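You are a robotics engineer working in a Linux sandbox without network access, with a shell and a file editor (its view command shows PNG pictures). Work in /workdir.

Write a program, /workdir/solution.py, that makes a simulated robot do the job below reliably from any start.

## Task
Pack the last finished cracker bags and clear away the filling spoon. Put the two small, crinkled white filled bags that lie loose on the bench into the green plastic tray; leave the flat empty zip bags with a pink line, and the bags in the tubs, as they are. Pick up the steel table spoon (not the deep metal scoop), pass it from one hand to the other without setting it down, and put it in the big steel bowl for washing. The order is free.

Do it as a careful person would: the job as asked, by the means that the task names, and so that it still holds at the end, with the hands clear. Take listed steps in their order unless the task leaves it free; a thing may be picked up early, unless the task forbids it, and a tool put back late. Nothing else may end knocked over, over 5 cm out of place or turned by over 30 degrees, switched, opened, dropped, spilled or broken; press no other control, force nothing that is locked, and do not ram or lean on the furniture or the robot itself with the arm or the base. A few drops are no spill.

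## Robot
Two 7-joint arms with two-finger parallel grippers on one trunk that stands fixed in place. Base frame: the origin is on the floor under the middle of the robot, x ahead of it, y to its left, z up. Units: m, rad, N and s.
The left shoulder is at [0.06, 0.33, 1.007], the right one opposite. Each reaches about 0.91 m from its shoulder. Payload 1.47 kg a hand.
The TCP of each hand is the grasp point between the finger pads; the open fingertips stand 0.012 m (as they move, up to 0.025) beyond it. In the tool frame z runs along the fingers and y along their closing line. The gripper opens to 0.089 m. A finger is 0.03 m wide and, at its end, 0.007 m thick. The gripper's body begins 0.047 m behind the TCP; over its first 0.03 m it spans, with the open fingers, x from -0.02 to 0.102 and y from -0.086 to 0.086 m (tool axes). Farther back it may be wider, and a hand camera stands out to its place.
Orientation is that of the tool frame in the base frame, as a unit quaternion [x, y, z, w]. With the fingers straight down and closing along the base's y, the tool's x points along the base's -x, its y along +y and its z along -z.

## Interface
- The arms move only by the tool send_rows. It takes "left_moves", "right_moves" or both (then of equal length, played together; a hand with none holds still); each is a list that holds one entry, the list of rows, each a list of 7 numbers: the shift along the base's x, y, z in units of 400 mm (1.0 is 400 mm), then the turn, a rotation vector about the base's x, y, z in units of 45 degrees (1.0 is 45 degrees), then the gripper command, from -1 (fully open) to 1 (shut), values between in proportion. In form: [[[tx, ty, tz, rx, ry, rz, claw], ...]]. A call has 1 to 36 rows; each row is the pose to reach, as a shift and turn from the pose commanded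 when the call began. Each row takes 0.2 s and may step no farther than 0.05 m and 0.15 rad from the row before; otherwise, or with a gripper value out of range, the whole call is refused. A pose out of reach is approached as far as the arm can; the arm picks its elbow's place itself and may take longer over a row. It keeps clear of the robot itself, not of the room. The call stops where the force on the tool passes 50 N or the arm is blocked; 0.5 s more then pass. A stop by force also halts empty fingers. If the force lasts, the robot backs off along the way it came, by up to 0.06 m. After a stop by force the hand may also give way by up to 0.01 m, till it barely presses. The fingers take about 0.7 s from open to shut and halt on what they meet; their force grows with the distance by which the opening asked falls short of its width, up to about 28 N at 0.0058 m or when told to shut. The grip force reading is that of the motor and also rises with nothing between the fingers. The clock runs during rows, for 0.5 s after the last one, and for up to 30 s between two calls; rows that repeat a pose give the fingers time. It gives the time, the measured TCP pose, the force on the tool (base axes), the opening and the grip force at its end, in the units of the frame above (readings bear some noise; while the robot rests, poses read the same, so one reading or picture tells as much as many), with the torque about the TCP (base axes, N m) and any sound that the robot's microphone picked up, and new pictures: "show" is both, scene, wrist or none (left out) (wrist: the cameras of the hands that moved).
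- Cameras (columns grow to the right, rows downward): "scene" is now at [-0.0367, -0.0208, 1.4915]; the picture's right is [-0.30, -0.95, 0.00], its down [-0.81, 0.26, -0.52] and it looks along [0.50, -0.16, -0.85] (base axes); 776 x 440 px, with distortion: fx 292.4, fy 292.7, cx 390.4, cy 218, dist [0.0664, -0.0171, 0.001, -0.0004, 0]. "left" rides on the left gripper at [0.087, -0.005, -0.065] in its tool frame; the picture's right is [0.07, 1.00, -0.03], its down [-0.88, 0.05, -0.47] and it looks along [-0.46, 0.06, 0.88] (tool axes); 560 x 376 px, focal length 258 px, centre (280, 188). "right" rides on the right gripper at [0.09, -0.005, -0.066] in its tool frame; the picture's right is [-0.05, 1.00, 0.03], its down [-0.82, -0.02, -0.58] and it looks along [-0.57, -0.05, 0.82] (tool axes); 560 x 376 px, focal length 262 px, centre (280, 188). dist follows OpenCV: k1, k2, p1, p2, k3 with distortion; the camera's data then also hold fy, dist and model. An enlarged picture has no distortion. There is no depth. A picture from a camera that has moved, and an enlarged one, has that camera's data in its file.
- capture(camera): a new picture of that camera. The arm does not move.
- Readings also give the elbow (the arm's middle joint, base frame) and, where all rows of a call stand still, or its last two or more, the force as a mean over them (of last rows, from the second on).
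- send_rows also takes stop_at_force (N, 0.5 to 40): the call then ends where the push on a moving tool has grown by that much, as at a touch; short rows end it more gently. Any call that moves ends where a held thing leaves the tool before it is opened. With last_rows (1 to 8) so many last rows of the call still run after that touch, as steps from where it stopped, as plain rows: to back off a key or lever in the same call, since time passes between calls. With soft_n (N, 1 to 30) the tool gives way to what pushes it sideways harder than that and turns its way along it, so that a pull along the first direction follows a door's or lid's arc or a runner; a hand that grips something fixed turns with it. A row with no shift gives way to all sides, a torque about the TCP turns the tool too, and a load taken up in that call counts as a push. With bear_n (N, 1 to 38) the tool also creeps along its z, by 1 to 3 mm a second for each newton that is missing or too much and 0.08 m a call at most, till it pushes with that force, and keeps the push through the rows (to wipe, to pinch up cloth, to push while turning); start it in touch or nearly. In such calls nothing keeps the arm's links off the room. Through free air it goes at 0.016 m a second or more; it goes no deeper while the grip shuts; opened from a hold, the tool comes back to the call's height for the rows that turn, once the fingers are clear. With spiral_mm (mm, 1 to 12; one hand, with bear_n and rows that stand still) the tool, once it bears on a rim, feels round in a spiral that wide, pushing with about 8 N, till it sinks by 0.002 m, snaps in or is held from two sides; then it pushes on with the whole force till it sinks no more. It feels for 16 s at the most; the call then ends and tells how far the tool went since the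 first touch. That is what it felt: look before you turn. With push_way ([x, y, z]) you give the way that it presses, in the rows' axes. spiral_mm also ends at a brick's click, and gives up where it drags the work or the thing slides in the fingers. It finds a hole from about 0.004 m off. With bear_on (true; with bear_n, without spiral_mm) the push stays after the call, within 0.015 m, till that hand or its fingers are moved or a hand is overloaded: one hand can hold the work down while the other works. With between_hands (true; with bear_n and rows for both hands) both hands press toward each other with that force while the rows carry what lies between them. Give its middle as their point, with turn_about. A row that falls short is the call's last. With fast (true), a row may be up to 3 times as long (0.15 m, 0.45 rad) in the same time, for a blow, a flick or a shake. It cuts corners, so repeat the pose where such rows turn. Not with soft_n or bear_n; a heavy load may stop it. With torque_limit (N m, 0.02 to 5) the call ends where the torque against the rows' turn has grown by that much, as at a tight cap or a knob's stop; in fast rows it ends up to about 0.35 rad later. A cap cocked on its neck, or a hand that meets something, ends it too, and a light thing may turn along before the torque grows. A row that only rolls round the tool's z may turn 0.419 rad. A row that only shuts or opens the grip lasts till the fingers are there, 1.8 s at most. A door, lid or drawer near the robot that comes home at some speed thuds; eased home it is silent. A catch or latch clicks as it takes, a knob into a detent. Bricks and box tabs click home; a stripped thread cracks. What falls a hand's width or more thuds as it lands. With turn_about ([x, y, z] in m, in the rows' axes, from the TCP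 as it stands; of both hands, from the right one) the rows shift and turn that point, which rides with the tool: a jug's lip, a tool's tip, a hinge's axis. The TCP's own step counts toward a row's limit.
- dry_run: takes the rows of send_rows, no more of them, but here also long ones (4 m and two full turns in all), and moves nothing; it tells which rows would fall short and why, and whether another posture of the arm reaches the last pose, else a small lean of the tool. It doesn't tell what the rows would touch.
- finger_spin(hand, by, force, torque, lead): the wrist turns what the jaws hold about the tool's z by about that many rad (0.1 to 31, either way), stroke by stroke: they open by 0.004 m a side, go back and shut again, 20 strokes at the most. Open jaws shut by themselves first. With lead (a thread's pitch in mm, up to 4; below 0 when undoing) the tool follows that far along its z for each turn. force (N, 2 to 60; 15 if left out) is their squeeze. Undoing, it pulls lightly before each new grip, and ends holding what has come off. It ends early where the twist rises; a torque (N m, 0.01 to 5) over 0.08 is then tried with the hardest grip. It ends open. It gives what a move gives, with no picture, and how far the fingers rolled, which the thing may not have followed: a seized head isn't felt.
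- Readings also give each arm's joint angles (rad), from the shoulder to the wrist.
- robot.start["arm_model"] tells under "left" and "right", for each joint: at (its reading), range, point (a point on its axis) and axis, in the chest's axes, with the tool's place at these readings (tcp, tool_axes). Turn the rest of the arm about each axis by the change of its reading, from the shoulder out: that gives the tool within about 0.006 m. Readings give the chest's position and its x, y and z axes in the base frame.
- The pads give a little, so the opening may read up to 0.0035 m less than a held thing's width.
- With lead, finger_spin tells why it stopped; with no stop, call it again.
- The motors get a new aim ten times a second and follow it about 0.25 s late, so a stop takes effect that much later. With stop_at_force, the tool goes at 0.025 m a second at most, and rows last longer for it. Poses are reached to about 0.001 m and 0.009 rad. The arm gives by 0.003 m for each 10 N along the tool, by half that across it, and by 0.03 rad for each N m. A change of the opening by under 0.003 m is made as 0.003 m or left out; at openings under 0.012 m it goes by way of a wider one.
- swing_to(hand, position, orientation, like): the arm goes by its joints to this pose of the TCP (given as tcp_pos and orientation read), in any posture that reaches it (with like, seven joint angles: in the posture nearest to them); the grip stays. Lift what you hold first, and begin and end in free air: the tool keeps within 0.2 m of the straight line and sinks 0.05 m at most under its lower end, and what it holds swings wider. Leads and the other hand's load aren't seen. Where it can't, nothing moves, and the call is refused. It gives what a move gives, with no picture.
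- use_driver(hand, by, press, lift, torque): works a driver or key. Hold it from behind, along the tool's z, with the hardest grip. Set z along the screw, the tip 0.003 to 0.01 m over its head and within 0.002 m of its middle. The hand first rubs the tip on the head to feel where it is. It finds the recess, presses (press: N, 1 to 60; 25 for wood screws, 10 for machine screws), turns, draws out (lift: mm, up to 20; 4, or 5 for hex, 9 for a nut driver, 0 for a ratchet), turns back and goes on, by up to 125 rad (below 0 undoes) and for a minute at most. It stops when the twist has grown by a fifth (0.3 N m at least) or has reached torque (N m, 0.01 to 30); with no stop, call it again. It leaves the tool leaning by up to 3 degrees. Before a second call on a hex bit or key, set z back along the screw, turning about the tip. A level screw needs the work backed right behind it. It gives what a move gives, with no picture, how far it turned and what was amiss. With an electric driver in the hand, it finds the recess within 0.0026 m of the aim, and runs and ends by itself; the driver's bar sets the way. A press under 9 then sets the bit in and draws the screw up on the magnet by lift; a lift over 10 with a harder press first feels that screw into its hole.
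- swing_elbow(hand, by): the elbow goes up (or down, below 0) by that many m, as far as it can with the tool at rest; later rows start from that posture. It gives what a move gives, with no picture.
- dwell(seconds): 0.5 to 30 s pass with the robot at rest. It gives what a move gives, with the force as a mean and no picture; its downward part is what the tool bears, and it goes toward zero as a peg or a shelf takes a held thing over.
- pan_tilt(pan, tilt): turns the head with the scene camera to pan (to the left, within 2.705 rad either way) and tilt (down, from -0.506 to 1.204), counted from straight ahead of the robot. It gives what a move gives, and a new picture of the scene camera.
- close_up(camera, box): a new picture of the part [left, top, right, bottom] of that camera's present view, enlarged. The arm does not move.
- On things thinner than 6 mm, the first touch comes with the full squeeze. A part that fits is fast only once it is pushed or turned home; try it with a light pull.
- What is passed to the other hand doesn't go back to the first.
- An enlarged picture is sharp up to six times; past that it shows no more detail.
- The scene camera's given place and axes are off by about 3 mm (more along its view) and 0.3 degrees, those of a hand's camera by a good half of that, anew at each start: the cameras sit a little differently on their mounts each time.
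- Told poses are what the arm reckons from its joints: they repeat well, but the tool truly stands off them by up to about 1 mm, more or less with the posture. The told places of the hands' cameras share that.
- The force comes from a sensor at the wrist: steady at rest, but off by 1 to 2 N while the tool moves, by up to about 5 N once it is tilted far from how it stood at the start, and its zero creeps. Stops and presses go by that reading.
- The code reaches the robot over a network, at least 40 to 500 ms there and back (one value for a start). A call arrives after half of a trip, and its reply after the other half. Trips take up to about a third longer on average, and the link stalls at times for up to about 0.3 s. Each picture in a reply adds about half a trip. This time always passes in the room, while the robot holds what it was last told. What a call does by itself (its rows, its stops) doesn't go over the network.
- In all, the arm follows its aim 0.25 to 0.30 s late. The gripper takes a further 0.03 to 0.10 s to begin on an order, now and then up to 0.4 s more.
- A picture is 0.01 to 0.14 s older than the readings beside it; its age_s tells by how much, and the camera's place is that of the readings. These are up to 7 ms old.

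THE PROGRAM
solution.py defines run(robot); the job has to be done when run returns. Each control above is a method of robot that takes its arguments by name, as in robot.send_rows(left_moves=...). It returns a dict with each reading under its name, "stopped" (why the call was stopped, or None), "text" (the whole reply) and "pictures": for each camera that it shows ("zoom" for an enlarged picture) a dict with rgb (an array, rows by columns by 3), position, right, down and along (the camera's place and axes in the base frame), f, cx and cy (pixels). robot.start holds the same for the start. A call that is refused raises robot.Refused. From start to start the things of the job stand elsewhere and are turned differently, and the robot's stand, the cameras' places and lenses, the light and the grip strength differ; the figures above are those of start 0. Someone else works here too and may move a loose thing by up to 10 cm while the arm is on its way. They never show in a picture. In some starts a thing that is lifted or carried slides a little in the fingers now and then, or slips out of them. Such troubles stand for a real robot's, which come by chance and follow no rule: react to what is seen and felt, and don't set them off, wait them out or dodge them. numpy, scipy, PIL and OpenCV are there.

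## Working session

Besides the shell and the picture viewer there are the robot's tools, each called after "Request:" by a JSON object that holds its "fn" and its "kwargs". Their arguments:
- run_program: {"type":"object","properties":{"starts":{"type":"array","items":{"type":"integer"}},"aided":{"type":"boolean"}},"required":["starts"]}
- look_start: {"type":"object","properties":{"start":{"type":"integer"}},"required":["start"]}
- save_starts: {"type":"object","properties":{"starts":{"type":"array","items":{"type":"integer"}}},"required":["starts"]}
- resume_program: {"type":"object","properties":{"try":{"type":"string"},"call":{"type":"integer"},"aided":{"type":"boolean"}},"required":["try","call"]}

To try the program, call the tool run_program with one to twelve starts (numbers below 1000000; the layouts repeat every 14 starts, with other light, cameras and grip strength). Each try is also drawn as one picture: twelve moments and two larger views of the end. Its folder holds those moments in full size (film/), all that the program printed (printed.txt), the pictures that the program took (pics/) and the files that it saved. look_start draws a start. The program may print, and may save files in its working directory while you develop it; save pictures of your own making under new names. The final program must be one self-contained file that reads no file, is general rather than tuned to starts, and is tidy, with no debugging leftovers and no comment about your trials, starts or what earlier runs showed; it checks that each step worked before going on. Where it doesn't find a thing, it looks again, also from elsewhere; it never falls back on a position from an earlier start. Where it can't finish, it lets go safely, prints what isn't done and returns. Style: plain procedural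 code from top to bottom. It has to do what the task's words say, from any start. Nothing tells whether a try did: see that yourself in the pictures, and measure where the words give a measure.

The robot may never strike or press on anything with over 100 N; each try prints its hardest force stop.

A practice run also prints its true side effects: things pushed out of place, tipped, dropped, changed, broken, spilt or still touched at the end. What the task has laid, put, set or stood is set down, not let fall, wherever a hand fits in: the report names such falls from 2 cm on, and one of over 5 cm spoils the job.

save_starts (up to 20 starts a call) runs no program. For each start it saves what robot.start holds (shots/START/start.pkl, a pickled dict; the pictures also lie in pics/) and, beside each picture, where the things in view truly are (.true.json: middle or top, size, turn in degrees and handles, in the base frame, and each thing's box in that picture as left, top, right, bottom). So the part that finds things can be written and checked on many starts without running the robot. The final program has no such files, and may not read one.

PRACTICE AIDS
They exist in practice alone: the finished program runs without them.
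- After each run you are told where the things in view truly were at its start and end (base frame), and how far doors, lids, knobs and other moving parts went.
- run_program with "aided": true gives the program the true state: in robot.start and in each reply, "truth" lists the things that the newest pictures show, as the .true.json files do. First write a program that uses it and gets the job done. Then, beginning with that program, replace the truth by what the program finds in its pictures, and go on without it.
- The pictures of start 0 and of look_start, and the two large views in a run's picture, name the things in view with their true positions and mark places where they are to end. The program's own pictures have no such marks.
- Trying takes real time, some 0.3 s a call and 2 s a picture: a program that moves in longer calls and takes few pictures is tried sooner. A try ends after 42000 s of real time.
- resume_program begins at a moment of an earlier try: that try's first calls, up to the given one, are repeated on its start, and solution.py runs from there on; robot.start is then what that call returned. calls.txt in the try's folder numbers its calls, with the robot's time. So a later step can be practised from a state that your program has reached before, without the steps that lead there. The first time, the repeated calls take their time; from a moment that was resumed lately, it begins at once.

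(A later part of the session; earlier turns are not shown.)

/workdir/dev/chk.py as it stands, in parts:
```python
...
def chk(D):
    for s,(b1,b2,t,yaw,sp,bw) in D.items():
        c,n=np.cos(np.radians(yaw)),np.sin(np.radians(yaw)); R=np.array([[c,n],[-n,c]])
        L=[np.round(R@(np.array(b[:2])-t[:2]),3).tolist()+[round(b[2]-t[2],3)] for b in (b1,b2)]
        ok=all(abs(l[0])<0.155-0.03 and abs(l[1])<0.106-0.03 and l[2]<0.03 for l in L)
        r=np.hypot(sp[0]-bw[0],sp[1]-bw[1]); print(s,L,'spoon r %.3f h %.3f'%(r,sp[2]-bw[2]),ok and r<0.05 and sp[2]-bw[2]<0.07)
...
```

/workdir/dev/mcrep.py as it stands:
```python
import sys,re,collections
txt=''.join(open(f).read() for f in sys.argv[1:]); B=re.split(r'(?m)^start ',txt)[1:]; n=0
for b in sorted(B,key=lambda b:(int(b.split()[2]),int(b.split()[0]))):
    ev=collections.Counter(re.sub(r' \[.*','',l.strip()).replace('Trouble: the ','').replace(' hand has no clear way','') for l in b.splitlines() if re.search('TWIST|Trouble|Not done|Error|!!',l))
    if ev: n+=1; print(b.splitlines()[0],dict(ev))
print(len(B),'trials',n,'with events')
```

Request:
{"fn": "run_program", "kwargs": {"starts": [280012,280013,280014,280015,280016,280017,280018,280019,280020,280021,280022,280023]}}

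```text
start 280012: the program ran to its end; ended at 273 s after 98 calls; force stops 0; side effects: none; picture: runs/043_start280012/film.png
truly, at the start (base frame, m): fresh cracker bag middle [0.388, 0.01, 0.723], turned 46.0 degrees; green tray top [0.862, -0.097, 0.717], turned 3.0 degrees; fresh cracker bag middle [0.512, -0.024, 0.723], turned 93.0 degrees; spoon middle [0.345, -0.147, 0.722], turned 168.0 degrees; mixing bowl top [0.332, 0.218, 0.717], turned 2.0 degrees; mixed cracker bag middle [0.528, 0.235, 0.902], turned -106.0 degrees; mixed cracker bag middle [0.513, 0.167, 0.879], turned -73.0 degrees; mixed cracker bag middle [0.574, 0.146, 0.911], turned 158.0 degrees; mixed cracker bag middle [0.57, 0.178, 0.902], turned -87.0 degrees; mixed cracker bag middle [0.571, 0.237, 0.907], turned -168.0 degrees; mixed cracker bag middle [0.54, 0.205, 0.853], turned -75.0 degrees; mixed cracker bag middle [0.521, 0.228, 0.845], turned -120.0 degrees; mixed cracker bag middle [0.579, 0.185, 0.882], turned 156.0 degrees; steel mixing bowl middle [0.332, 0.218, 0.776], turned 2.0 degrees; mixed cracker bag middle [0.563, 0.109, 0.866], turned -37.0 degrees; mixed cracker bag middle [0.594, 0.283, 0.88], turned -163.0 degrees
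truly, at the end (base frame, m): fresh cracker bag middle [0.798, -0.146, 0.726]; green tray top [0.862, -0.097, 0.717], turned 3.0 degrees; fresh cracker bag middle [0.766, -0.058, 0.726]; spoon middle [0.353, 0.234, 0.762], turned -139.0 degrees; mixing bowl top [0.332, 0.217, 0.717], turned 2.0 degrees; kitchen scale tare button middle [0.468, 0.467, 0.733], slid to -0.0 (shut 0.0, open 0.002); mixed cracker bag middle [0.528, 0.235, 0.902], turned -106.0 degrees; pink bowl middle [0.584, 0.478, 0.774], turned -19.0 degrees; mixed cracker bag middle [0.594, 0.283, 0.88], turned -163.0 degrees; mixed cracker bag middle [0.571, 0.237, 0.907], turned -168.0 degrees
truly, parts that move: kitchen scale tare button slides from 0 (shut) to 2 (open) mm: -0 at the start, -0 to -0 on the way, -0 at the end

start 280013: the program ran to its end; ended at 271 s after 98 calls; force stops 0; side effects: none; picture: runs/043_start280013/film.png
truly, at the start (base frame, m): fresh cracker bag middle [0.656, 0.099, 0.723], turned -76.0 degrees; green tray top [0.928, -0.372, 0.717], turned 142.0 degrees; fresh cracker bag middle [0.719, 0.001, 0.723], turned 43.0 degrees; spoon middle [0.51, 0.068, 0.722], turned -46.0 degrees
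truly, at the end (base frame, m): fresh cracker bag middle [0.849, -0.375, 0.726]; green tray top [0.928, -0.372, 0.717], turned 142.0 degrees; fresh cracker bag middle [0.905, -0.303, 0.726]; spoon middle [0.781, 0.315, 0.761], turned -46.0 degrees

start 280014: the program ran to its end; ended at 241 s after 96 calls; force stops 0; side effects: none; picture: runs/043_start280014/film.png
truly, at the start (base frame, m): fresh cracker bag middle [0.439, -0.039, 0.733], turned 15.0 degrees; green tray top [0.894, -0.175, 0.727], turned -1.0 degrees; fresh cracker bag middle [0.545, -0.049, 0.733], turned -91.0 degrees; spoon middle [0.428, -0.177, 0.732], turned -13.0 degrees; mixing bowl top [0.393, 0.162, 0.727], turned -13.0 degrees; mixed cracker bag middle [0.589, 0.184, 0.911], turned -111.0 degrees; mixed cracker bag middle [0.569, 0.117, 0.888], turned -78.0 degrees; mixed cracker bag middle [0.626, 0.124, 0.911], turned -92.0 degrees; mixed cracker bag middle [0.627, 0.092, 0.92], turned 153.0 degrees; steel mixing bowl middle [0.393, 0.162, 0.785], turned -13.0 degrees; mixed cracker bag middle [0.632, 0.182, 0.917], turned -172.0 degrees; mixed cracker bag middle [0.581, 0.177, 0.854], turned -124.0 degrees; mixed cracker bag middle [0.598, 0.153, 0.863], turned -80.0 degrees; mixed cracker bag middle [0.635, 0.13, 0.892], turned 151.0 degrees; mixed cracker bag middle [0.613, 0.055, 0.876], turned -41.0 degrees; mixed cracker bag middle [0.58, 0.104, 0.823], turned -85.0 degrees
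truly, at the end (base frame, m): fresh cracker bag middle [0.804, -0.216, 0.735]; green tray top [0.894, -0.175, 0.727], turned -1.0 degrees; fresh cracker bag middle [0.837, -0.123, 0.735]; spoon middle [0.377, 0.144, 0.771], turned 47.0 degrees; mixing bowl top [0.395, 0.164, 0.727], turned -13.0 degrees

start 280015: the program ran to its end; ended at 289 s after 99 calls; force stops 0; side effects: none; picture: runs/043_start280015/film.png
truly, at the start (base frame, m): fresh cracker bag middle [0.568, 0.039, 0.726], turned 59.0 degrees; green tray top [0.89, -0.469, 0.72], turned -36.0 degrees; fresh cracker bag middle [0.615, -0.069, 0.726], turned 119.0 degrees; spoon middle [0.43, -0.023, 0.725], turned 146.0 degrees; mixing bowl top [0.718, 0.225, 0.72], turned -59.0 degrees; empty zip bag middle [0.689, -0.207, 0.717], its own corners [[0.651, -0.249, 0.717], [0.712, -0.259, 0.717], [0.726, -0.168, 0.717], [0.665, -0.158, 0.716]], 100% lying open; mixed cracker bag middle [0.809, -0.082, 0.896], turned 14.0 degrees; empty zip bag middle [0.696, -0.191, 0.718], its own corners [[0.667, -0.241, 0.718], [0.729, -0.237, 0.718], [0.724, -0.146, 0.718], [0.663, -0.149, 0.716]], 100% lying open
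truly, at the end (base frame, m): fresh cracker bag middle [0.81, -0.476, 0.728]; green tray top [0.89, -0.469, 0.72], turned -36.0 degrees; fresh cracker bag middle [0.869, -0.399, 0.729]; spoon middle [0.713, 0.245, 0.766], turned -51.0 degrees; mixing bowl top [0.719, 0.224, 0.72], turned -59.0 degrees

start 280016: the program ran to its end; ended at 299 s after 114 calls; force stops 0; side effects: none; picture: runs/043_start280016/film.png
truly, at the start (base frame, m): fresh cracker bag middle [0.489, 0.04, 0.724], turned 5.0 degrees; green tray top [0.932, -0.165, 0.718], turned 0.0 degrees; fresh cracker bag middle [0.535, -0.133, 0.724], turned 37.0 degrees; spoon middle [0.362, -0.06, 0.723], turned -118.0 degrees; mixing bowl top [0.404, 0.254, 0.718], turned 177.0 degrees; mixed cracker bag middle [0.62, 0.187, 0.902], turned -110.0 degrees; mixed cracker bag middle [0.601, 0.12, 0.88], turned -76.0 degrees; steel mixing bowl middle [0.404, 0.254, 0.776], turned 177.0 degrees; mixed cracker bag middle [0.612, 0.18, 0.845], turned -123.0 degrees; mixed cracker bag middle [0.662, 0.186, 0.908], turned -171.0 degrees; mixed cracker bag middle [0.658, 0.128, 0.902], turned -90.0 degrees; mixed cracker bag middle [0.63, 0.156, 0.854], turned -79.0 degrees; mixed cracker bag middle [0.66, 0.096, 0.911], turned 154.0 degrees; mixed cracker bag middle [0.689, 0.231, 0.881], turned -167.0 degrees; mixed cracker bag middle [0.613, 0.107, 0.815], turned -83.0 degrees; mixed cracker bag middle [0.647, 0.059, 0.867], turned -40.0 degrees
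truly, at the end (base frame, m): fresh cracker bag middle [0.843, -0.118, 0.726]; green tray top [0.932, -0.165, 0.718], turned 0.0 degrees; fresh cracker bag middle [0.84, -0.215, 0.727]; spoon middle [0.41, 0.273, 0.764], turned -98.0 degrees; mixing bowl top [0.404, 0.253, 0.718], turned 177.0 degrees
truly, parts that move: kitchen scale tare button slides from 0 (shut) to 2 (open) mm: -0 at the start, -0 to -0 on the way, -0 at the end
Trouble: the right hand's move ended early (stopped in row 7 (right hand): the held thing left the tool; the commanded pose is now the measured one).

start 280017: the program ran to its end; ended at 270 s after 100 calls; force stops 0; side effects: none; picture: runs/043_start280017/film.png
truly, at the start (base frame, m): fresh cracker bag middle [0.364, -0.172, 0.737], turned 52.0 degrees; green tray top [0.933, -0.309, 0.731], turned -177.0 degrees; fresh cracker bag middle [0.483, -0.198, 0.737], turned 85.0 degrees; spoon middle [0.352, -0.273, 0.736], turned 9.0 degrees; mixing bowl top [0.347, 0.083, 0.731], turned 99.0 degrees; mixed cracker bag middle [0.536, 0.056, 0.915], turned -115.0 degrees; mixed cracker bag middle [0.511, -0.009, 0.893], turned -81.0 degrees; mixed cracker bag middle [0.568, -0.038, 0.924], turned 150.0 degrees; mixed cracker bag middle [0.569, -0.006, 0.915], turned -95.0 degrees; mixed cracker bag middle [0.578, 0.051, 0.921], turned -176.0 degrees; mixed cracker bag middle [0.616, -0.09, 0.907], turned 56.0 degrees; mixed cracker bag middle [0.552, -0.074, 0.88], turned -45.0 degrees; mixed cracker bag middle [0.543, 0.024, 0.867], turned -83.0 degrees; mixed cracker bag middle [0.579, -0.001, 0.896], turned 148.0 degrees; mixed cracker bag middle [0.527, 0.05, 0.858], turned -128.0 degrees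; steel mixing bowl middle [0.347, 0.083, 0.789], turned 99.0 degrees
truly, at the end (base frame, m): fresh cracker bag middle [0.85, -0.365, 0.74]; green tray top [0.933, -0.309, 0.731], turned -177.0 degrees; fresh cracker bag middle [0.846, -0.27, 0.74]; spoon middle [0.326, 0.077, 0.775], turned 19.0 degrees

start 280018: the program ran to its end; ended at 248 s after 99 calls; force stops 0; side effects: none; picture: runs/043_start280018/film.png
truly, at the start (base frame, m): fresh cracker bag middle [0.338, -0.017, 0.733], turned -60.0 degrees; green tray top [0.911, -0.127, 0.727], turned -5.0 degrees; fresh cracker bag middle [0.558, -0.033, 0.733], turned 89.0 degrees; spoon middle [0.42, -0.106, 0.732], turned -180.0 degrees; mixing bowl top [0.393, 0.199, 0.727], turned 4.0 degrees; mixed cracker bag middle [0.593, 0.224, 0.911], turned -111.0 degrees; mixed cracker bag middle [0.573, 0.157, 0.888], turned -77.0 degrees; mixed cracker bag middle [0.631, 0.164, 0.911], turned -91.0 degrees; mixed cracker bag middle [0.631, 0.132, 0.92], turned 154.0 degrees; mixed cracker bag middle [0.635, 0.222, 0.917], turned -172.0 degrees; mixed cracker bag middle [0.585, 0.217, 0.854], turned -124.0 degrees; mixed cracker bag middle [0.64, 0.17, 0.892], turned 152.0 degrees; mixed cracker bag middle [0.602, 0.193, 0.863], turned -79.0 degrees; mixed cracker bag middle [0.662, 0.267, 0.89], turned -168.0 degrees; steel mixing bowl middle [0.393, 0.199, 0.785], turned 4.0 degrees; mixed cracker bag middle [0.681, 0.143, 0.91], turned 3.0 degrees
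truly, at the end (base frame, m): fresh cracker bag middle [0.849, -0.169, 0.736]; green tray top [0.911, -0.127, 0.727], turned -5.0 degrees; fresh cracker bag middle [0.825, -0.073, 0.736]; spoon middle [0.399, 0.22, 0.772], turned -98.0 degrees; mixing bowl top [0.393, 0.198, 0.727], turned 4.0 degrees; kitchen scale tare button middle [0.509, 0.499, 0.742], slid to -0.0 (shut 0.0, open 0.002); pink bowl middle [0.625, 0.498, 0.783], turned -25.0 degrees
truly, parts that move: kitchen scale tare button slides from 0 (shut) to 2 (open) mm: -0 at the start, -0 to -0 on the way, -0 at the end

start 280019: the program ran to its end; ended at 266 s after 98 calls; force stops 0; side effects: none; picture: runs/043_start280019/film.png
truly, at the start (base frame, m): fresh cracker bag middle [0.368, -0.048, 0.726], turned 135.0 degrees; green tray top [0.893, -0.125, 0.72], turned 0.0 degrees; fresh cracker bag middle [0.524, -0.03, 0.726], turned 90.0 degrees; spoon middle [0.392, -0.13, 0.725], turned 11.0 degrees; mixing bowl top [0.36, 0.207, 0.72], turned -5.0 degrees; mixed cracker bag middle [0.536, 0.161, 0.881], turned -76.0 degrees; mixed cracker bag middle [0.554, 0.228, 0.904], turned -109.0 degrees; mixed cracker bag middle [0.595, 0.137, 0.913], turned 155.0 degrees; mixed cracker bag middle [0.593, 0.169, 0.904], turned -90.0 degrees; mixed cracker bag middle [0.597, 0.227, 0.91], turned -170.0 degrees; mixed cracker bag middle [0.564, 0.197, 0.856], turned -78.0 degrees; mixed cracker bag middle [0.602, 0.175, 0.885], turned 153.0 degrees; mixed cracker bag middle [0.582, 0.1, 0.869], turned -40.0 degrees; mixed cracker bag middle [0.546, 0.221, 0.847], turned -122.0 degrees; steel mixing bowl middle [0.36, 0.207, 0.778], turned -5.0 degrees; mixed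 cracker bag middle [0.644, 0.149, 0.902], turned 4.0 degrees
truly, at the end (base frame, m): fresh cracker bag middle [0.804, -0.171, 0.728]; green tray top [0.893, -0.125, 0.72], turned 0.0 degrees; fresh cracker bag middle [0.834, -0.082, 0.728]; spoon middle [0.376, 0.228, 0.765], turned -121.0 degrees; mixing bowl top [0.36, 0.206, 0.72], turned -5.0 degrees; mixed cracker bag middle [0.554, 0.228, 0.904], turned -109.0 degrees; pink bowl middle [0.611, 0.535, 0.776], turned 60.0 degrees; mixed cracker bag middle [0.597, 0.227, 0.91], turned -170.0 degrees; mixed cracker bag middle [0.622, 0.272, 0.883], turned -166.0 degrees

start 280020: the program ran to its end; ended at 259 s after 96 calls; force stops 0; side effects: none; picture: runs/043_start280020/film.png
truly, at the start (base frame, m): fresh cracker bag middle [0.417, -0.203, 0.721], turned 17.0 degrees; green tray top [0.907, -0.269, 0.715], turned 176.0 degrees; fresh cracker bag middle [0.53, -0.255, 0.721], turned -90.0 degrees; spoon middle [0.33, -0.133, 0.72], turned -91.0 degrees; mixing bowl top [0.426, 0.15, 0.715], turned -7.0 degrees; mixed cracker bag middle [0.591, 0.055, 0.877], turned -83.0 degrees; mixed cracker bag middle [0.618, 0.12, 0.9], turned -117.0 degrees; mixed cracker bag middle [0.647, 0.024, 0.909], turned 147.0 degrees; mixed cracker bag middle [0.649, 0.056, 0.899], turned -97.0 degrees; steel mixing bowl middle [0.426, 0.15, 0.774], turned -7.0 degrees; mixed cracker bag middle [0.629, -0.011, 0.864], turned -47.0 degrees; mixed cracker bag middle [0.624, 0.088, 0.851], turned -85.0 degrees; mixed cracker bag middle [0.66, 0.113, 0.905], turned -178.0 degrees; mixed cracker bag middle [0.609, 0.114, 0.842], turned -130.0 degrees; mixed cracker bag middle [0.659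, 0.061, 0.88], turned 145.0 degrees
truly, at the end (base frame, m): fresh cracker bag middle [0.814, -0.316, 0.724]; green tray top [0.907, -0.269, 0.715], turned 176.0 degrees; fresh cracker bag middle [0.825, -0.216, 0.724]; spoon middle [0.433, 0.176, 0.761], turned -100.0 degrees; mixing bowl top [0.426, 0.15, 0.715], turned -7.0 degrees
truly, parts that move: kitchen scale tare button slides from 0 (shut) to 2 (open) mm: -0 at the start, -0 to -0 on the way, -0 at the end

start 280021: the program ran to its end; ended at 261 s after 97 calls; force stops 0; side effects: none; picture: runs/043_start280021/film.png
truly, at the start (base frame, m): fresh cracker bag middle [0.487, 0.094, 0.721], turned 61.0 degrees; green tray top [0.885, -0.372, 0.715], turned -34.0 degrees; fresh cracker bag middle [0.611, 0.022, 0.721], turned -127.0 degrees; spoon middle [0.445, 0.01, 0.72], turned -24.0 degrees; mixing bowl top [0.653, 0.285, 0.715], turned -38.0 degrees; mixed cracker bag middle [0.739, 0.119, 0.877], turned -118.0 degrees
truly, at the end (base frame, m): fresh cracker bag middle [0.805, -0.379, 0.724]; green tray top [0.885, -0.372, 0.715], turned -34.0 degrees; fresh cracker bag middle [0.869, -0.301, 0.724]; spoon middle [0.646, 0.298, 0.76], turned -57.0 degrees; mixing bowl top [0.654, 0.284, 0.715], turned -38.0 degrees

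start 280022: the program ran to its end; ended at 246 s after 94 calls; force stops 0; side effects: none; picture: runs/043_start280022/film.png
truly, at the start (base frame, m): fresh cracker bag middle [0.446, 0.128, 0.735], turned 64.0 degrees; green tray top [0.799, -0.337, 0.729], turned -40.0 degrees; fresh cracker bag middle [0.514, -0.15, 0.735], turned 143.0 degrees; spoon middle [0.354, 0.008, 0.734], turned 117.0 degrees; mixing bowl top [0.65, 0.266, 0.729], turned -42.0 degrees; mixed cracker bag middle [0.727, 0.094, 0.89], turned -116.0 degrees
truly, at the end (base frame, m): fresh cracker bag middle [0.748, -0.355, 0.738]; green tray top [0.799, -0.337, 0.729], turned -40.0 degrees; fresh cracker bag middle [0.763, -0.245, 0.737]; spoon middle [0.638, 0.291, 0.773], turned -62.0 degrees; mixing bowl top [0.65, 0.266, 0.729], turned -42.0 degrees

start 280023: the program ran to its end; ended at 276 s after 99 calls; force stops 0; side effects: none; picture: runs/043_start280023/film.png
truly, at the start (base frame, m): fresh cracker bag middle [0.382, -0.052, 0.721], turned 66.0 degrees; green tray top [0.878, -0.164, 0.715], turned 3.0 degrees; fresh cracker bag middle [0.528, -0.058, 0.721], turned -88.0 degrees; spoon middle [0.394, -0.193, 0.72], turned -14.0 degrees; mixing bowl top [0.355, 0.149, 0.715], turned -8.0 degrees; mixed cracker bag middle [0.55, 0.173, 0.899], turned -107.0 degrees; mixed cracker bag middle [0.534, 0.105, 0.877], turned -74.0 degrees; mixed cracker bag middle [0.592, 0.173, 0.905], turned -168.0 degrees; mixed cracker bag middle [0.591, 0.116, 0.899], turned -88.0 degrees; mixed cracker bag middle [0.594, 0.083, 0.909], turned 157.0 degrees; mixed cracker bag middle [0.542, 0.166, 0.842], turned -120.0 degrees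; mixed cracker bag middle [0.561, 0.142, 0.851], turned -76.0 degrees; mixed cracker bag middle [0.6, 0.122, 0.88], turned 155.0 degrees; mixed cracker bag middle [0.616, 0.22, 0.878], turned -164.0 degrees; mixed cracker bag middle [0.585, 0.128, 0.832], turned -180.0 degrees; mixed cracker bag middle [0.621, 0.099, 0.859], turned -109.0 degrees
truly, at the end (base frame, m): fresh cracker bag middle [0.791, -0.217, 0.724]; green tray top [0.878, -0.164, 0.715], turned 3.0 degrees; fresh cracker bag middle [0.79, -0.118, 0.724]; spoon middle [0.345, 0.131, 0.762], turned 61.0 degrees; mixing bowl top [0.356, 0.149, 0.715], turned -9.0 degrees
```

```bash
cd /workdir/dev; python mcrep.py /tmp/mc4?.txt; cat chk.py | head -20; python - <<'E'
from chk import chk
chk({280012:((0.798,-0.146,0.726),(0.766,-0.058,0.726),(0.862,-0.097,0.717),3,(0.353,0.234,0.762),(0.332,0.217,0.717)),
280013:((0.849,-0.375,0.726),(0.905,-0.303,0.726),(0.928,-0.372,0.717),142,(0.781,0.315,0.761),(0.799,0.297,0.717)),
280014:((0.804,-0.216,0.735),(0.837,-0.123,0.735),(0.894,-0.175,0.727),-1,(0.377,0.144,0.771),(0.395,0.164,0.727)),
280015:((0.81,-0.476,0.728),(0.869,-0.399,0.729),(0.89,-0.469,0.72),-36,(0.713,0.245,0.766),(0.719,0.224,0.72)),
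280016:((0.843,-0.118,0.726),(0.84,-0.215,0.727),(0.932,-0.165,0.718),0,(0.41,0.273,0.764),(0.404,0.253,0.718)),
280017:((0.85,-0.365,0.74),(0.846,-0.27,0.74),(0.933,-0.309,0.731),-177,(0.326,0.077,0.775),(0.347,0.083,0.731)),
280018:((0.849,-0.169,0.736),(0.825,-0.073,0.736),(0.911,-0.127,0.727),-5,(0.399,0.22,0.772),(0.393,0.198,0.727)),
280019:((0.804,-0.171,0.728),(0.834,-0.082,0.728),(0.893,-0.125,0.72),0,(0.376,0.228,0.765),(0.36,0.206,0.72)),
280020:((0.814,-0.316,0.724),(0.825,-0.216,0.724),(0.907,-0.269,0.715),176,(0.433,0.176,0.761),(0.426,0.15,0.715)),
280021:((0.805,-0.379,0.724),(0.869,-0.301,0.724),(0.885,-0.372,0.715),-34,(0.646,0.298,0.76),(0.654,0.284,0.715)),
280022:((0.748,-0.355,0.738),(0.763,-0.245,0.737),(0.799,-0.337,0.729),-40,(0.638,0.291,0.773),(0.65,0.266,0.729)),
280023:((0.791,-0.217,0.724),(0.79,-0.118,0.724),(0.878,-0.164,0.715),3,(0.345,0.131,0.762),(0.356,0.149,0.715))})
E
```

```text
590 layout 2 bag 2 {'right to the bag.': 12, 'Not done: the two bags were not both seen to be in the tray.': 1}
439 layout 5 spun 2 {'TWIST right to the spoon': 1}
527 layout 9 bag 2 {'right to the bag.': 12, 'TWIST right to a viewpoint': 1, 'Not done: the two bags were not both seen to be in the tray.': 1}
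226 trials 3 with events
import numpy as np
def chk(D):
    for s,(b1,b2,t,yaw,sp,bw) in D.items():
        c,n=np.cos(np.radians(yaw)),np.sin(np.radians(yaw)); R=np.array([[c,n],[-n,c]])
        L=[np.round(R@(np.array(b[:2])-t[:2]),3).tolist()+[round(b[2]-t[2],3)] for b in (b1,b2)]
        ok=all(abs(l[0])<0.155-0.03 and abs(l[1])<0.106-0.03 and l[2]<0.03 for l in L)
        r=np.hypot(sp[0]-bw[0],sp[1]-bw[1]); print(s,L,'spoon r %.3f h %.3f'%(r,sp[2]-bw[2]),ok and r<0.05 and sp[2]-bw[2]<0.07)
if __name__=='__main__': chk({
200:([0.848,-0.168,0.736],[0.825,-0.074,0.736],[0.911,-0.127,0.727],-5,[0.387,0.194,0.772],[0.398,0.203,0.727]),
201:([0.803,-0.175,0.728],[0.836,-0.077,0.728],[0.893,-0.125,0.72],0,[0.366,0.226,0.766],[0.36,0.205,0.72]),
202:([0.814,-0.308,0.724],[0.819,-0.219,0.724],[0.907,-0.269,0.715],176,[0.433,0.166,0.761],[0.425,0.149,0.715]),
203:([0.81,-0.381,0.724],[0.861,-0.309,0.724],[0.885,-0.372,0.715],-34,[0.643,0.302,0.76],[0.654,0.284,0.715]),
204:([0.756,-0.242,0.737],[0.766,-0.378,0.737],[0.799,-0.337,0.729],-40,[0.648,0.282,0.773],[0.65,0.266,0.729]),
205:([0.791,-0.213,0.724],[0.793,-0.113,0.724],[0.878,-0.164,0.715],3,[0.369,0.159,0.762],[0.354,0.145,0.715]),
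206:([0.613,0.408,0.742],[0.552,0.34,0.742],[0.581,0.376,0.733],-41,[0.451,0.962,0.779],[0.438,0.977,0.733]),
207:([0.679,0.17,0.742],[0.739,0.241,0.742],[0.705,0.205,0.734],-39,[0.562,0.78,0.779],[0.55,0.805,0.734]),
208:([0.803,-0.144,0.726],[0.77,-0.051,0.726],[0.862,-0.097,0.717],3,[0.344,0.241,0.762],[0.332,0.217,0.717]),
209:([0.85,-0.374,0.727],[0.883,-0.28,0.726],[0.928,-0.373,0.717],142,[0.791,0.312,0.762],[0.802,0.296,0.717]),
210:([0.8,-0.225,0.736],[0.833,-0.127,0.735],[0.894,-0.175,0.727],-1,[0.393,0.146,0.772],[0.392,0.164,0.727]),
211:([0.866,-0.396,0.728],[0.785,-0.462,0.729],[0.89,-0.469,0.72],-36,[0.717,0.232,0.764],[0.721,0.221,0.72])})
280012 [[-0.066, -0.046, 0.009], [-0.094, 0.044, 0.009]] spoon r 0.027 h 0.045 True
280013 [[0.06, 0.051, 0.009], [0.061, -0.04, 0.009]] spoon r 0.025 h 0.044 True
280014 [[-0.089, -0.043, 0.008], [-0.058, 0.051, 0.008]] spoon r 0.027 h 0.044 True
280015 [[-0.061, -0.053, 0.008], [-0.058, 0.044, 0.009]] spoon r 0.022 h 0.046 True
280016 [[-0.089, 0.047, 0.008], [-0.092, -0.05, 0.009]] spoon r 0.021 h 0.046 True
280017 [[0.086, 0.052, 0.009], [0.085, -0.043, 0.009]] spoon r 0.022 h 0.044 True
280018 [[-0.058, -0.047, 0.009], [-0.09, 0.046, 0.009]] spoon r 0.023 h 0.045 True
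280019 [[-0.089, -0.046, 0.008], [-0.059, 0.043, 0.008]] spoon r 0.027 h 0.045 True
280020 [[0.089, 0.053, 0.009], [0.085, -0.047, 0.009]] spoon r 0.027 h 0.046 True
280021 [[-0.062, -0.051, 0.009], [-0.053, 0.05, 0.009]] spoon r 0.016 h 0.045 True
280022 [[-0.027, -0.047, 0.009], [-0.087, 0.047, 0.008]] spoon r 0.028 h 0.044 True
280023 [[-0.09, -0.048, 0.009], [-0.085, 0.051, 0.009]] spoon r 0.021 h 0.047 True
```

View /workdir/runs/043_start280016/film.png

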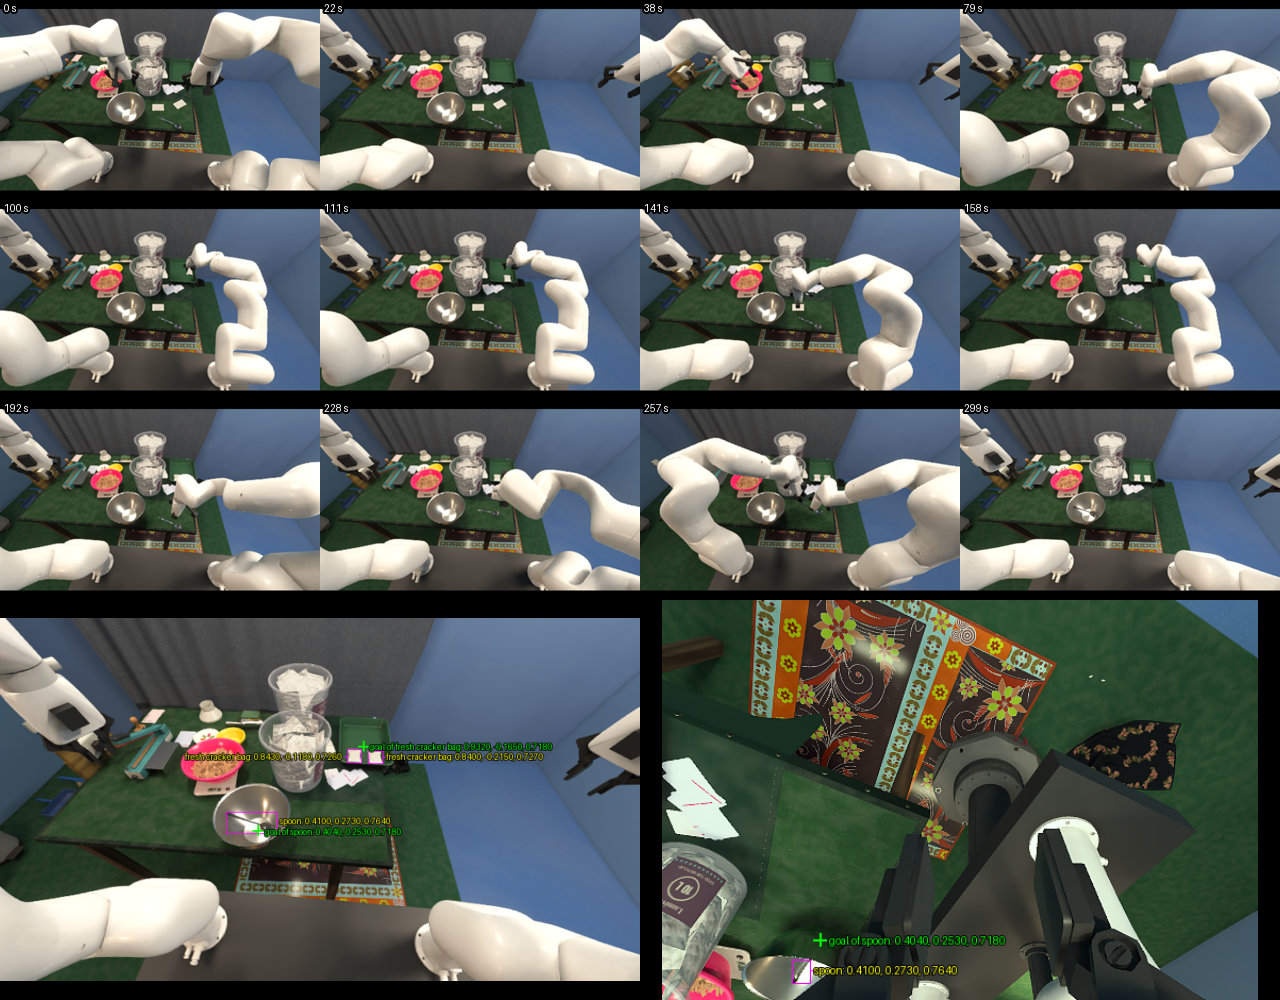

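Request:
{"fn": "run_program", "kwargs": {"starts": [280024,280025,280026,280027,280028,280029,280030,280031,280032,280033,280038,280039]}}

```text
start 280024: the program ran to its end; ended at 341 s after 115 calls; force stops 0; side effects: none; picture: runs/044_start280024/film.png
truly, at the start (base frame, m): fresh cracker bag middle [0.228, 0.648, 0.739], turned 93.0 degrees; green tray top [0.581, 0.376, 0.733], turned -41.0 degrees; fresh cracker bag middle [0.368, 0.693, 0.739], turned 72.0 degrees; spoon middle [0.178, 0.83, 0.738], turned 47.0 degrees
truly, at the end (base frame, m): fresh cracker bag middle [0.55, 0.334, 0.742]; green tray top [0.581, 0.376, 0.733], turned -41.0 degrees; fresh cracker bag middle [0.616, 0.41, 0.742]; spoon middle [0.453, 0.976, 0.779], turned 124.0 degrees; mixing bowl top [0.44, 0.989, 0.733], turned -24.0 degrees; mixed cracker bag middle [0.552, 0.681, 0.909], turned 20.0 degrees; mixed cracker bag middle [0.563, 0.663, 0.87], turned 157.0 degrees; mixed cracker bag middle [0.544, 0.751, 0.927], turned 114.0 degrees; mixed cracker bag middle [0.511, 0.732, 0.882], turned -81.0 degrees; mixed cracker bag middle [0.589, 0.728, 0.916], turned -37.0 degrees; mixed cracker bag middle [0.632, 0.656, 0.913], turned 19.0 degrees; mixed cracker bag middle [0.619, 0.705, 0.926], turned 103.0 degrees; mixed cracker bag middle [0.564, 0.777, 0.917], turned -131.0 degrees; mixed cracker bag middle [0.516, 0.808, 0.895], turned -117.0 degrees; mixed cracker bag middle [0.582, 0.707, 0.844], turned 41.0 degrees; mixed cracker bag middle [0.656, 0.747, 0.941], turned -42.0 degrees

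start 280025: the program ran to its end; ended at 301 s after 108 calls; force stops 0; side effects: none; picture: runs/044_start280025/film.png
truly, at the start (base frame, m): fresh cracker bag middle [0.446, 0.579, 0.74], turned -47.0 degrees; green tray top [0.705, 0.205, 0.734], turned -39.0 degrees; fresh cracker bag middle [0.488, 0.469, 0.74], turned -45.0 degrees; spoon middle [0.286, 0.53, 0.738], turned 45.0 degrees; mixing bowl top [0.542, 0.804, 0.734], turned -52.0 degrees; mixed cracker bag middle [0.657, 0.579, 0.927], turned 115.0 degrees; mixed cracker bag middle [0.624, 0.559, 0.883], turned -79.0 degrees; mixed cracker bag middle [0.627, 0.635, 0.895], turned -115.0 degrees; mixed cracker bag middle [0.667, 0.509, 0.91], turned 21.0 degrees; mixed cracker bag middle [0.677, 0.605, 0.918], turned -130.0 degrees; mixed cracker bag middle [0.703, 0.557, 0.916], turned -36.0 degrees; mixed cracker bag middle [0.679, 0.492, 0.87], turned 159.0 degrees; mixed cracker bag middle [0.628, 0.618, 0.83], turned -122.0 degrees; mixed cracker bag middle [0.689, 0.573, 0.878], turned -151.0 degrees; mixed cracker bag middle [0.684, 0.675, 0.918], turned -149.0 degrees; mixed cracker bag middle [0.672, 0.645, 0.87], turned -118.0 degrees
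truly, at the end (base frame, m): fresh cracker bag middle [0.738, 0.246, 0.743]; green tray top [0.705, 0.205, 0.734], turned -39.0 degrees; fresh cracker bag middle [0.675, 0.174, 0.742]; spoon middle [0.554, 0.798, 0.778], turned 110.0 degrees; mixing bowl top [0.552, 0.808, 0.734], turned -50.0 degrees; mixed cracker bag middle [0.657, 0.579, 0.927], turned 115.0 degrees; mixed cracker bag middle [0.624, 0.559, 0.883], turned -79.0 degrees; mixed cracker bag middle [0.627, 0.635, 0.895], turned -115.0 degrees; mixed cracker bag middle [0.667, 0.509, 0.91], turned 21.0 degrees; mixed cracker bag middle [0.677, 0.605, 0.918], turned -130.0 degrees; mixed cracker bag middle [0.703, 0.557, 0.916], turned -36.0 degrees; mixed cracker bag middle [0.633, 0.546, 0.832], turned -63.0 degrees; mixed cracker bag middle [0.679, 0.492, 0.87], turned 159.0 degrees; mixed cracker bag middle [0.687, 0.604, 0.899], turned 113.0 degrees; mixed cracker bag middle [0.628, 0.618, 0.83], turned -122.0 degrees; mixed cracker bag middle [0.684, 0.675, 0.918], turned -149.0 degrees

start 280026: the program ran to its end; ended at 263 s after 102 calls; force stops 0; side effects: none; picture: runs/044_start280026/film.png
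truly, at the start (base frame, m): fresh cracker bag middle [0.388, 0.01, 0.723], turned 46.0 degrees; green tray top [0.862, -0.097, 0.717], turned 3.0 degrees; fresh cracker bag middle [0.512, -0.024, 0.723], turned 93.0 degrees; spoon middle [0.344, -0.147, 0.722], turned 168.0 degrees; mixing bowl top [0.332, 0.217, 0.717], turned 2.0 degrees; mixed cracker bag middle [0.528, 0.235, 0.902], turned -106.0 degrees; mixed cracker bag middle [0.574, 0.146, 0.911], turned 158.0 degrees; mixed cracker bag middle [0.513, 0.167, 0.879], turned -73.0 degrees; mixed cracker bag middle [0.57, 0.178, 0.902], turned -87.0 degrees; mixed cracker bag middle [0.571, 0.236, 0.907], turned -168.0 degrees; mixed cracker bag middle [0.579, 0.185, 0.882], turned 156.0 degrees; mixed cracker bag middle [0.54, 0.205, 0.853], turned -75.0 degrees; mixed cracker bag middle [0.521, 0.228, 0.845], turned -120.0 degrees; mixed cracker bag middle [0.563, 0.109, 0.866], turned -37.0 degrees; mixed cracker bag middle [0.622, 0.161, 0.9], turned 7.0 degrees; mixed cracker bag middle [0.601, 0.163, 0.862], turned -109.0 degrees
truly, at the end (base frame, m): fresh cracker bag middle [0.775, -0.14, 0.727]; green tray top [0.862, -0.097, 0.717], turned 3.0 degrees; fresh cracker bag middle [0.773, -0.05, 0.726]; spoon middle [0.337, 0.22, 0.762], turned -140.0 degrees; mixing bowl top [0.328, 0.213, 0.717], turned 1.0 degrees; kitchen scale tare button middle [0.468, 0.467, 0.733], slid to -0.0 (shut 0.0, open 0.002); mixed cracker bag middle [0.528, 0.235, 0.902], turned -106.0 degrees; pink bowl middle [0.585, 0.478, 0.774], turned -19.0 degrees; mixed cracker bag middle [0.594, 0.283, 0.88], turned -163.0 degrees; mixed cracker bag middle [0.571, 0.236, 0.907], turned -168.0 degrees
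truly, parts that move: kitchen scale tare button slides from 0 (shut) to 2 (open) mm: -0 at the start, -0 to -0 on the way, -0 at the end

start 280027: the program ran to its end; ended at 258 s after 97 calls; force stops 0; side effects: none; picture: runs/044_start280027/film.png
truly, at the start (base frame, m): fresh cracker bag middle [0.656, 0.099, 0.723], turned -76.0 degrees; green tray top [0.928, -0.373, 0.717], turned 142.0 degrees; fresh cracker bag middle [0.719, 0.0, 0.723], turned 43.0 degrees; spoon middle [0.51, 0.068, 0.722], turned -46.0 degrees
truly, at the end (base frame, m): fresh cracker bag middle [0.819, -0.36, 0.726]; green tray top [0.928, -0.373, 0.717], turned 142.0 degrees; fresh cracker bag middle [0.88, -0.29, 0.726]; spoon middle [0.789, 0.309, 0.763], turned -39.0 degrees

start 280028: the program ran to its end; ended at 254 s after 96 calls; force stops 0; side effects: none; picture: runs/044_start280028/film.png
truly, at the start (base frame, m): fresh cracker bag middle [0.439, -0.039, 0.733], turned 15.0 degrees; green tray top [0.894, -0.175, 0.727], turned -1.0 degrees; fresh cracker bag middle [0.545, -0.049, 0.733], turned -91.0 degrees; spoon middle [0.428, -0.177, 0.732], turned -13.0 degrees; mixing bowl top [0.393, 0.162, 0.727], turned -13.0 degrees; mixed cracker bag middle [0.569, 0.117, 0.888], turned -78.0 degrees; mixed cracker bag middle [0.589, 0.184, 0.911], turned -111.0 degrees; mixed cracker bag middle [0.627, 0.092, 0.92], turned 153.0 degrees; mixed cracker bag middle [0.626, 0.124, 0.911], turned -92.0 degrees; steel mixing bowl middle [0.393, 0.162, 0.785], turned -13.0 degrees; mixed cracker bag middle [0.632, 0.182, 0.917], turned -172.0 degrees; mixed cracker bag middle [0.598, 0.153, 0.863],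 turned -80.0 degrees; mixed cracker bag middle [0.581, 0.177, 0.854], turned -124.0 degrees; mixed cracker bag middle [0.636, 0.129, 0.892], turned 151.0 degrees; mixed cracker bag middle [0.613, 0.055, 0.876], turned -41.0 degrees; mixed cracker bag middle [0.58, 0.104, 0.823], turned -85.0 degrees
truly, at the end (base frame, m): fresh cracker bag middle [0.797, -0.223, 0.736]; green tray top [0.894, -0.175, 0.727], turned -1.0 degrees; fresh cracker bag middle [0.836, -0.125, 0.736]; spoon middle [0.375, 0.145, 0.771], turned 46.0 degrees; mixing bowl top [0.394, 0.164, 0.727], turned -14.0 degrees

start 280029: the program ran to its end; ended at 267 s after 109 calls; force stops 0; side effects: none; picture: runs/044_start280029/film.png
truly, at the start (base frame, m): fresh cracker bag middle [0.568, 0.039, 0.726], turned 59.0 degrees; green tray top [0.89, -0.469, 0.72], turned -36.0 degrees; fresh cracker bag middle [0.615, -0.069, 0.726], turned 119.0 degrees; spoon middle [0.43, -0.023, 0.725], turned 146.0 degrees; mixing bowl top [0.718, 0.225, 0.72], turned -59.0 degrees
truly, at the end (base frame, m): fresh cracker bag middle [0.799, -0.455, 0.729]; green tray top [0.89, -0.469, 0.72], turned -36.0 degrees; fresh cracker bag middle [0.847, -0.381, 0.729]; spoon middle [0.716, 0.232, 0.765], turned -60.0 degrees; mixing bowl top [0.722, 0.219, 0.72], turned -58.0 degrees
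Trouble: the spoon is no longer between the fingers.

start 280030: the program ran to its end; ended at 232 s after 93 calls; force stops 0; side effects: none; picture: runs/044_start280030/film.png
truly, at the start (base frame, m): fresh cracker bag middle [0.489, 0.04, 0.724], turned 5.0 degrees; green tray top [0.932, -0.165, 0.718], turned 0.0 degrees; fresh cracker bag middle [0.535, -0.133, 0.724], turned 37.0 degrees; spoon middle [0.362, -0.06, 0.723], turned -118.0 degrees; mixing bowl top [0.404, 0.254, 0.718], turned 177.0 degrees; mixed cracker bag middle [0.62, 0.187, 0.902], turned -110.0 degrees; mixed cracker bag middle [0.601, 0.12, 0.88], turned -76.0 degrees; mixed cracker bag middle [0.66, 0.096, 0.911], turned 154.0 degrees; mixed cracker bag middle [0.658, 0.128, 0.902], turned -90.0 degrees; mixed cracker bag middle [0.662, 0.186, 0.908], turned -171.0 degrees; steel mixing bowl middle [0.404, 0.254, 0.776], turned 177.0 degrees; mixed cracker bag middle [0.612, 0.18, 0.845], turned -123.0 degrees; mixed cracker bag middle [0.63, 0.156, 0.854], turned -79.0 degrees; mixed cracker bag middle [0.647, 0.059, 0.867], turned -40.0 degrees; mixed cracker bag middle [0.613, 0.107, 0.815], turned -83.0 degrees; mixed cracker bag middle [0.653, 0.14, 0.834], turned 177.0 degrees
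truly, at the end (base frame, m): fresh cracker bag middle [0.841, -0.218, 0.727]; green tray top [0.932, -0.165, 0.718], turned 0.0 degrees; fresh cracker bag middle [0.842, -0.121, 0.727]; spoon middle [0.413, 0.271, 0.765], turned -94.0 degrees; mixing bowl top [0.404, 0.254, 0.718], turned 177.0 degrees

start 280031: the program ran to its end; ended at 243 s after 99 calls; force stops 0; side effects: none; picture: runs/044_start280031/film.png
truly, at the start (base frame, m): fresh cracker bag middle [0.364, -0.172, 0.737], turned 52.0 degrees; green tray top [0.933, -0.309, 0.731], turned -177.0 degrees; fresh cracker bag middle [0.483, -0.198, 0.737], turned 85.0 degrees; spoon middle [0.352, -0.273, 0.736], turned 9.0 degrees; mixing bowl top [0.347, 0.083, 0.731], turned 99.0 degrees; mixed cracker bag middle [0.536, 0.056, 0.915], turned -115.0 degrees; mixed cracker bag middle [0.511, -0.009, 0.893], turned -81.0 degrees; mixed cracker bag middle [0.552, -0.074, 0.88], turned -45.0 degrees; mixed cracker bag middle [0.568, -0.038, 0.924], turned 150.0 degrees; mixed cracker bag middle [0.616, -0.09, 0.907], turned 56.0 degrees; mixed cracker bag middle [0.569, -0.006, 0.915], turned -95.0 degrees; mixed cracker bag middle [0.578, 0.051, 0.921], turned -176.0 degrees; mixed cracker bag middle [0.543, 0.024, 0.867], turned -83.0 degrees; mixed cracker bag middle [0.527, 0.05, 0.858], turned -128.0 degrees; mixed cracker bag middle [0.579, -0.001, 0.896], turned 148.0 degrees; mixed cracker bag middle [0.618, -0.031, 0.914], turned -1.0 degrees
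truly, at the end (base frame, m): fresh cracker bag middle [0.875, -0.36, 0.74]; green tray top [0.933, -0.309, 0.731], turned -177.0 degrees; fresh cracker bag middle [0.874, -0.269, 0.74]; spoon middle [0.333, 0.08, 0.776], turned 20.0 degrees

start 280032: the program ran to its end; ended at 285 s after 102 calls; force stops 0; side effects: none; picture: runs/044_start280032/film.png
truly, at the start (base frame, m): fresh cracker bag middle [0.338, -0.017, 0.733], turned -60.0 degrees; green tray top [0.911, -0.127, 0.727], turned -5.0 degrees; fresh cracker bag middle [0.558, -0.033, 0.733], turned 89.0 degrees; spoon middle [0.42, -0.106, 0.732], turned -180.0 degrees; mixing bowl top [0.393, 0.199, 0.727], turned 4.0 degrees; mixed cracker bag middle [0.573, 0.157, 0.888], turned -77.0 degrees; mixed cracker bag middle [0.593, 0.224, 0.911], turned -111.0 degrees; mixed cracker bag middle [0.631, 0.132, 0.92], turned 154.0 degrees; steel mixing bowl middle [0.393, 0.199, 0.785], turned 4.0 degrees; mixed cracker bag middle [0.631, 0.164, 0.911], turned -91.0 degrees; mixed cracker bag middle [0.635, 0.222, 0.917], turned -172.0 degrees; mixed cracker bag middle [0.585, 0.217, 0.854], turned -124.0 degrees; mixed cracker bag middle [0.602, 0.193, 0.863], turned -79.0 degrees; mixed cracker bag middle [0.618, 0.096, 0.876], turned -41.0 degrees; mixed cracker bag middle [0.584, 0.144, 0.824], turned -84.0 degrees; mixed cracker bag middle [0.625, 0.177, 0.843], turned 177.0 degrees
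truly, at the end (base frame, m): fresh cracker bag middle [0.85, -0.164, 0.736]; green tray top [0.911, -0.127, 0.727], turned -5.0 degrees; fresh cracker bag middle [0.827, -0.067, 0.736]; spoon middle [0.408, 0.176, 0.771], turned 124.0 degrees; mixing bowl top [0.393, 0.199, 0.727], turned 4.0 degrees; kitchen scale tare button middle [0.509, 0.499, 0.742], slid to -0.0 (shut 0.0, open 0.002); pink bowl middle [0.625, 0.498, 0.783], turned -25.0 degrees
truly, parts that move: kitchen scale tare button slides from 0 (shut) to 2 (open) mm: -0 at the start, -0 to -0 on the way, -0 at the end

start 280033: the program ran to its end; ended at 282 s after 100 calls; force stops 0; side effects: none; picture: runs/044_start280033/film.png
truly, at the start (base frame, m): fresh cracker bag middle [0.368, -0.048, 0.726], turned 135.0 degrees; green tray top [0.893, -0.125, 0.72], turned 0.0 degrees; fresh cracker bag middle [0.524, -0.03, 0.726], turned 90.0 degrees; spoon middle [0.392, -0.13, 0.725], turned 11.0 degrees; mixing bowl top [0.36, 0.207, 0.72], turned -5.0 degrees; mixed cracker bag middle [0.536, 0.161, 0.881], turned -76.0 degrees; mixed cracker bag middle [0.554, 0.228, 0.904], turned -109.0 degrees; mixed cracker bag middle [0.595, 0.137, 0.913], turned 155.0 degrees; mixed cracker bag middle [0.593, 0.169, 0.904], turned -90.0 degrees; mixed cracker bag middle [0.597, 0.227, 0.91], turned -170.0 degrees; mixed cracker bag middle [0.564, 0.197, 0.856], turned -78.0 degrees; mixed cracker bag middle [0.546, 0.221, 0.847], turned -122.0 degrees; mixed cracker bag middle [0.602, 0.175, 0.885], turned 153.0 degrees; mixed cracker bag middle [0.582, 0.1, 0.869], turned -40.0 degrees; steel mixing bowl middle [0.36, 0.207, 0.778], turned -5.0 degrees; mixed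 cracker bag middle [0.548, 0.148, 0.816], turned -83.0 degrees
truly, at the end (base frame, m): fresh cracker bag middle [0.806, -0.176, 0.729]; green tray top [0.893, -0.125, 0.72], turned 0.0 degrees; fresh cracker bag middle [0.836, -0.083, 0.728]; spoon middle [0.375, 0.222, 0.766], turned -114.0 degrees; mixing bowl top [0.36, 0.206, 0.72], turned -4.0 degrees; mixed cracker bag middle [0.554, 0.228, 0.904], turned -109.0 degrees; pink bowl middle [0.611, 0.535, 0.776], turned 60.0 degrees; mixed cracker bag middle [0.597, 0.227, 0.91], turned -170.0 degrees

start 280038: the program ran to its end; ended at 324 s after 117 calls; force stops 0; side effects: none; picture: runs/044_start280038/film.png
truly, at the start (base frame, m): fresh cracker bag middle [0.228, 0.648, 0.739], turned 93.0 degrees; green tray top [0.581, 0.376, 0.733], turned -41.0 degrees; fresh cracker bag middle [0.368, 0.693, 0.739], turned 72.0 degrees; spoon middle [0.178, 0.83, 0.738], turned 47.0 degrees
truly, at the end (base frame, m): fresh cracker bag middle [0.55, 0.335, 0.742]; green tray top [0.581, 0.376, 0.733], turned -41.0 degrees; fresh cracker bag middle [0.615, 0.412, 0.742]; spoon middle [0.449, 0.956, 0.779], turned 127.0 degrees; mixing bowl top [0.435, 0.98, 0.733], turned -25.0 degrees; mixed cracker bag middle [0.552, 0.681, 0.909], turned 20.0 degrees; mixed cracker bag middle [0.563, 0.663, 0.87], turned 157.0 degrees; mixed cracker bag middle [0.544, 0.751, 0.927], turned 114.0 degrees; mixed cracker bag middle [0.511, 0.732, 0.882], turned -81.0 degrees; mixed cracker bag middle [0.589, 0.728, 0.916], turned -37.0 degrees; mixed cracker bag middle [0.632, 0.656, 0.913], turned 19.0 degrees; mixed cracker bag middle [0.619, 0.705, 0.926], turned 103.0 degrees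; mixed cracker bag middle [0.564, 0.777, 0.917], turned -131.0 degrees; mixed cracker bag middle [0.516, 0.808, 0.895], turned -117.0 degrees; mixed cracker bag middle [0.582, 0.707, 0.844], turned 41.0 degrees; mixed cracker bag middle [0.656, 0.747, 0.941], turned -42.0 degrees
Trouble: the spoon is not where it seemed to be.

start 280039: the program ran to its end; ended at 341 s after 108 calls; force stops 0; side effects: none; picture: runs/044_start280039/film.png
truly, at the start (base frame, m): fresh cracker bag middle [0.446, 0.579, 0.74], turned -47.0 degrees; green tray top [0.705, 0.205, 0.734], turned -39.0 degrees; fresh cracker bag middle [0.488, 0.469, 0.74], turned -45.0 degrees; spoon middle [0.286, 0.53, 0.738], turned 45.0 degrees; mixing bowl top [0.542, 0.804, 0.734], turned -52.0 degrees; mixed cracker bag middle [0.667, 0.51, 0.91], turned 21.0 degrees; mixed cracker bag middle [0.657, 0.579, 0.927], turned 115.0 degrees; mixed cracker bag middle [0.624, 0.559, 0.883], turned -79.0 degrees; mixed cracker bag middle [0.678, 0.492, 0.87], turned 159.0 degrees; mixed cracker bag middle [0.703, 0.557, 0.916], turned -36.0 degrees; mixed cracker bag middle [0.627, 0.635, 0.895], turned -115.0 degrees; mixed cracker bag middle [0.689, 0.573, 0.878], turned -151.0 degrees; mixed cracker bag middle [0.733, 0.535, 0.927], turned 105.0 degrees; mixed cracker bag middle [0.724, 0.547, 0.895], turned -74.0 degrees; mixed cracker bag middle [0.748, 0.487, 0.914], turned 21.0 degrees; mixed cracker bag middle [0.628, 0.618, 0.83], turned -122.0 degrees
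truly, at the end (base frame, m): fresh cracker bag middle [0.676, 0.166, 0.743]; green tray top [0.705, 0.205, 0.734], turned -39.0 degrees; fresh cracker bag middle [0.74, 0.242, 0.742]; spoon middle [0.558, 0.79, 0.779], turned 107.0 degrees; mixing bowl top [0.547, 0.807, 0.734], turned -50.0 degrees; mixed cracker bag middle [0.657, 0.579, 0.927], turned 115.0 degrees; mixed cracker bag middle [0.624, 0.559, 0.883], turned -79.0 degrees; mixed cracker bag middle [0.627, 0.635, 0.895], turned -115.0 degrees; mixed cracker bag middle [0.667, 0.51, 0.91], turned 21.0 degrees; mixed cracker bag middle [0.676, 0.605, 0.918], turned -130.0 degrees; mixed cracker bag middle [0.703, 0.557, 0.916], turned -36.0 degrees; mixed cracker bag middle [0.633, 0.547, 0.832], turned -63.0 degrees; mixed cracker bag middle [0.678, 0.492, 0.87], turned 159.0 degrees; mixed cracker bag middle [0.627, 0.618, 0.83], turned -122.0 degrees; mixed cracker bag middle [0.684, 0.675, 0.918], turned -149.0 degrees; mixed cracker bag middle [0.672, 0.645, 0.87], turned -118.0 degrees
```

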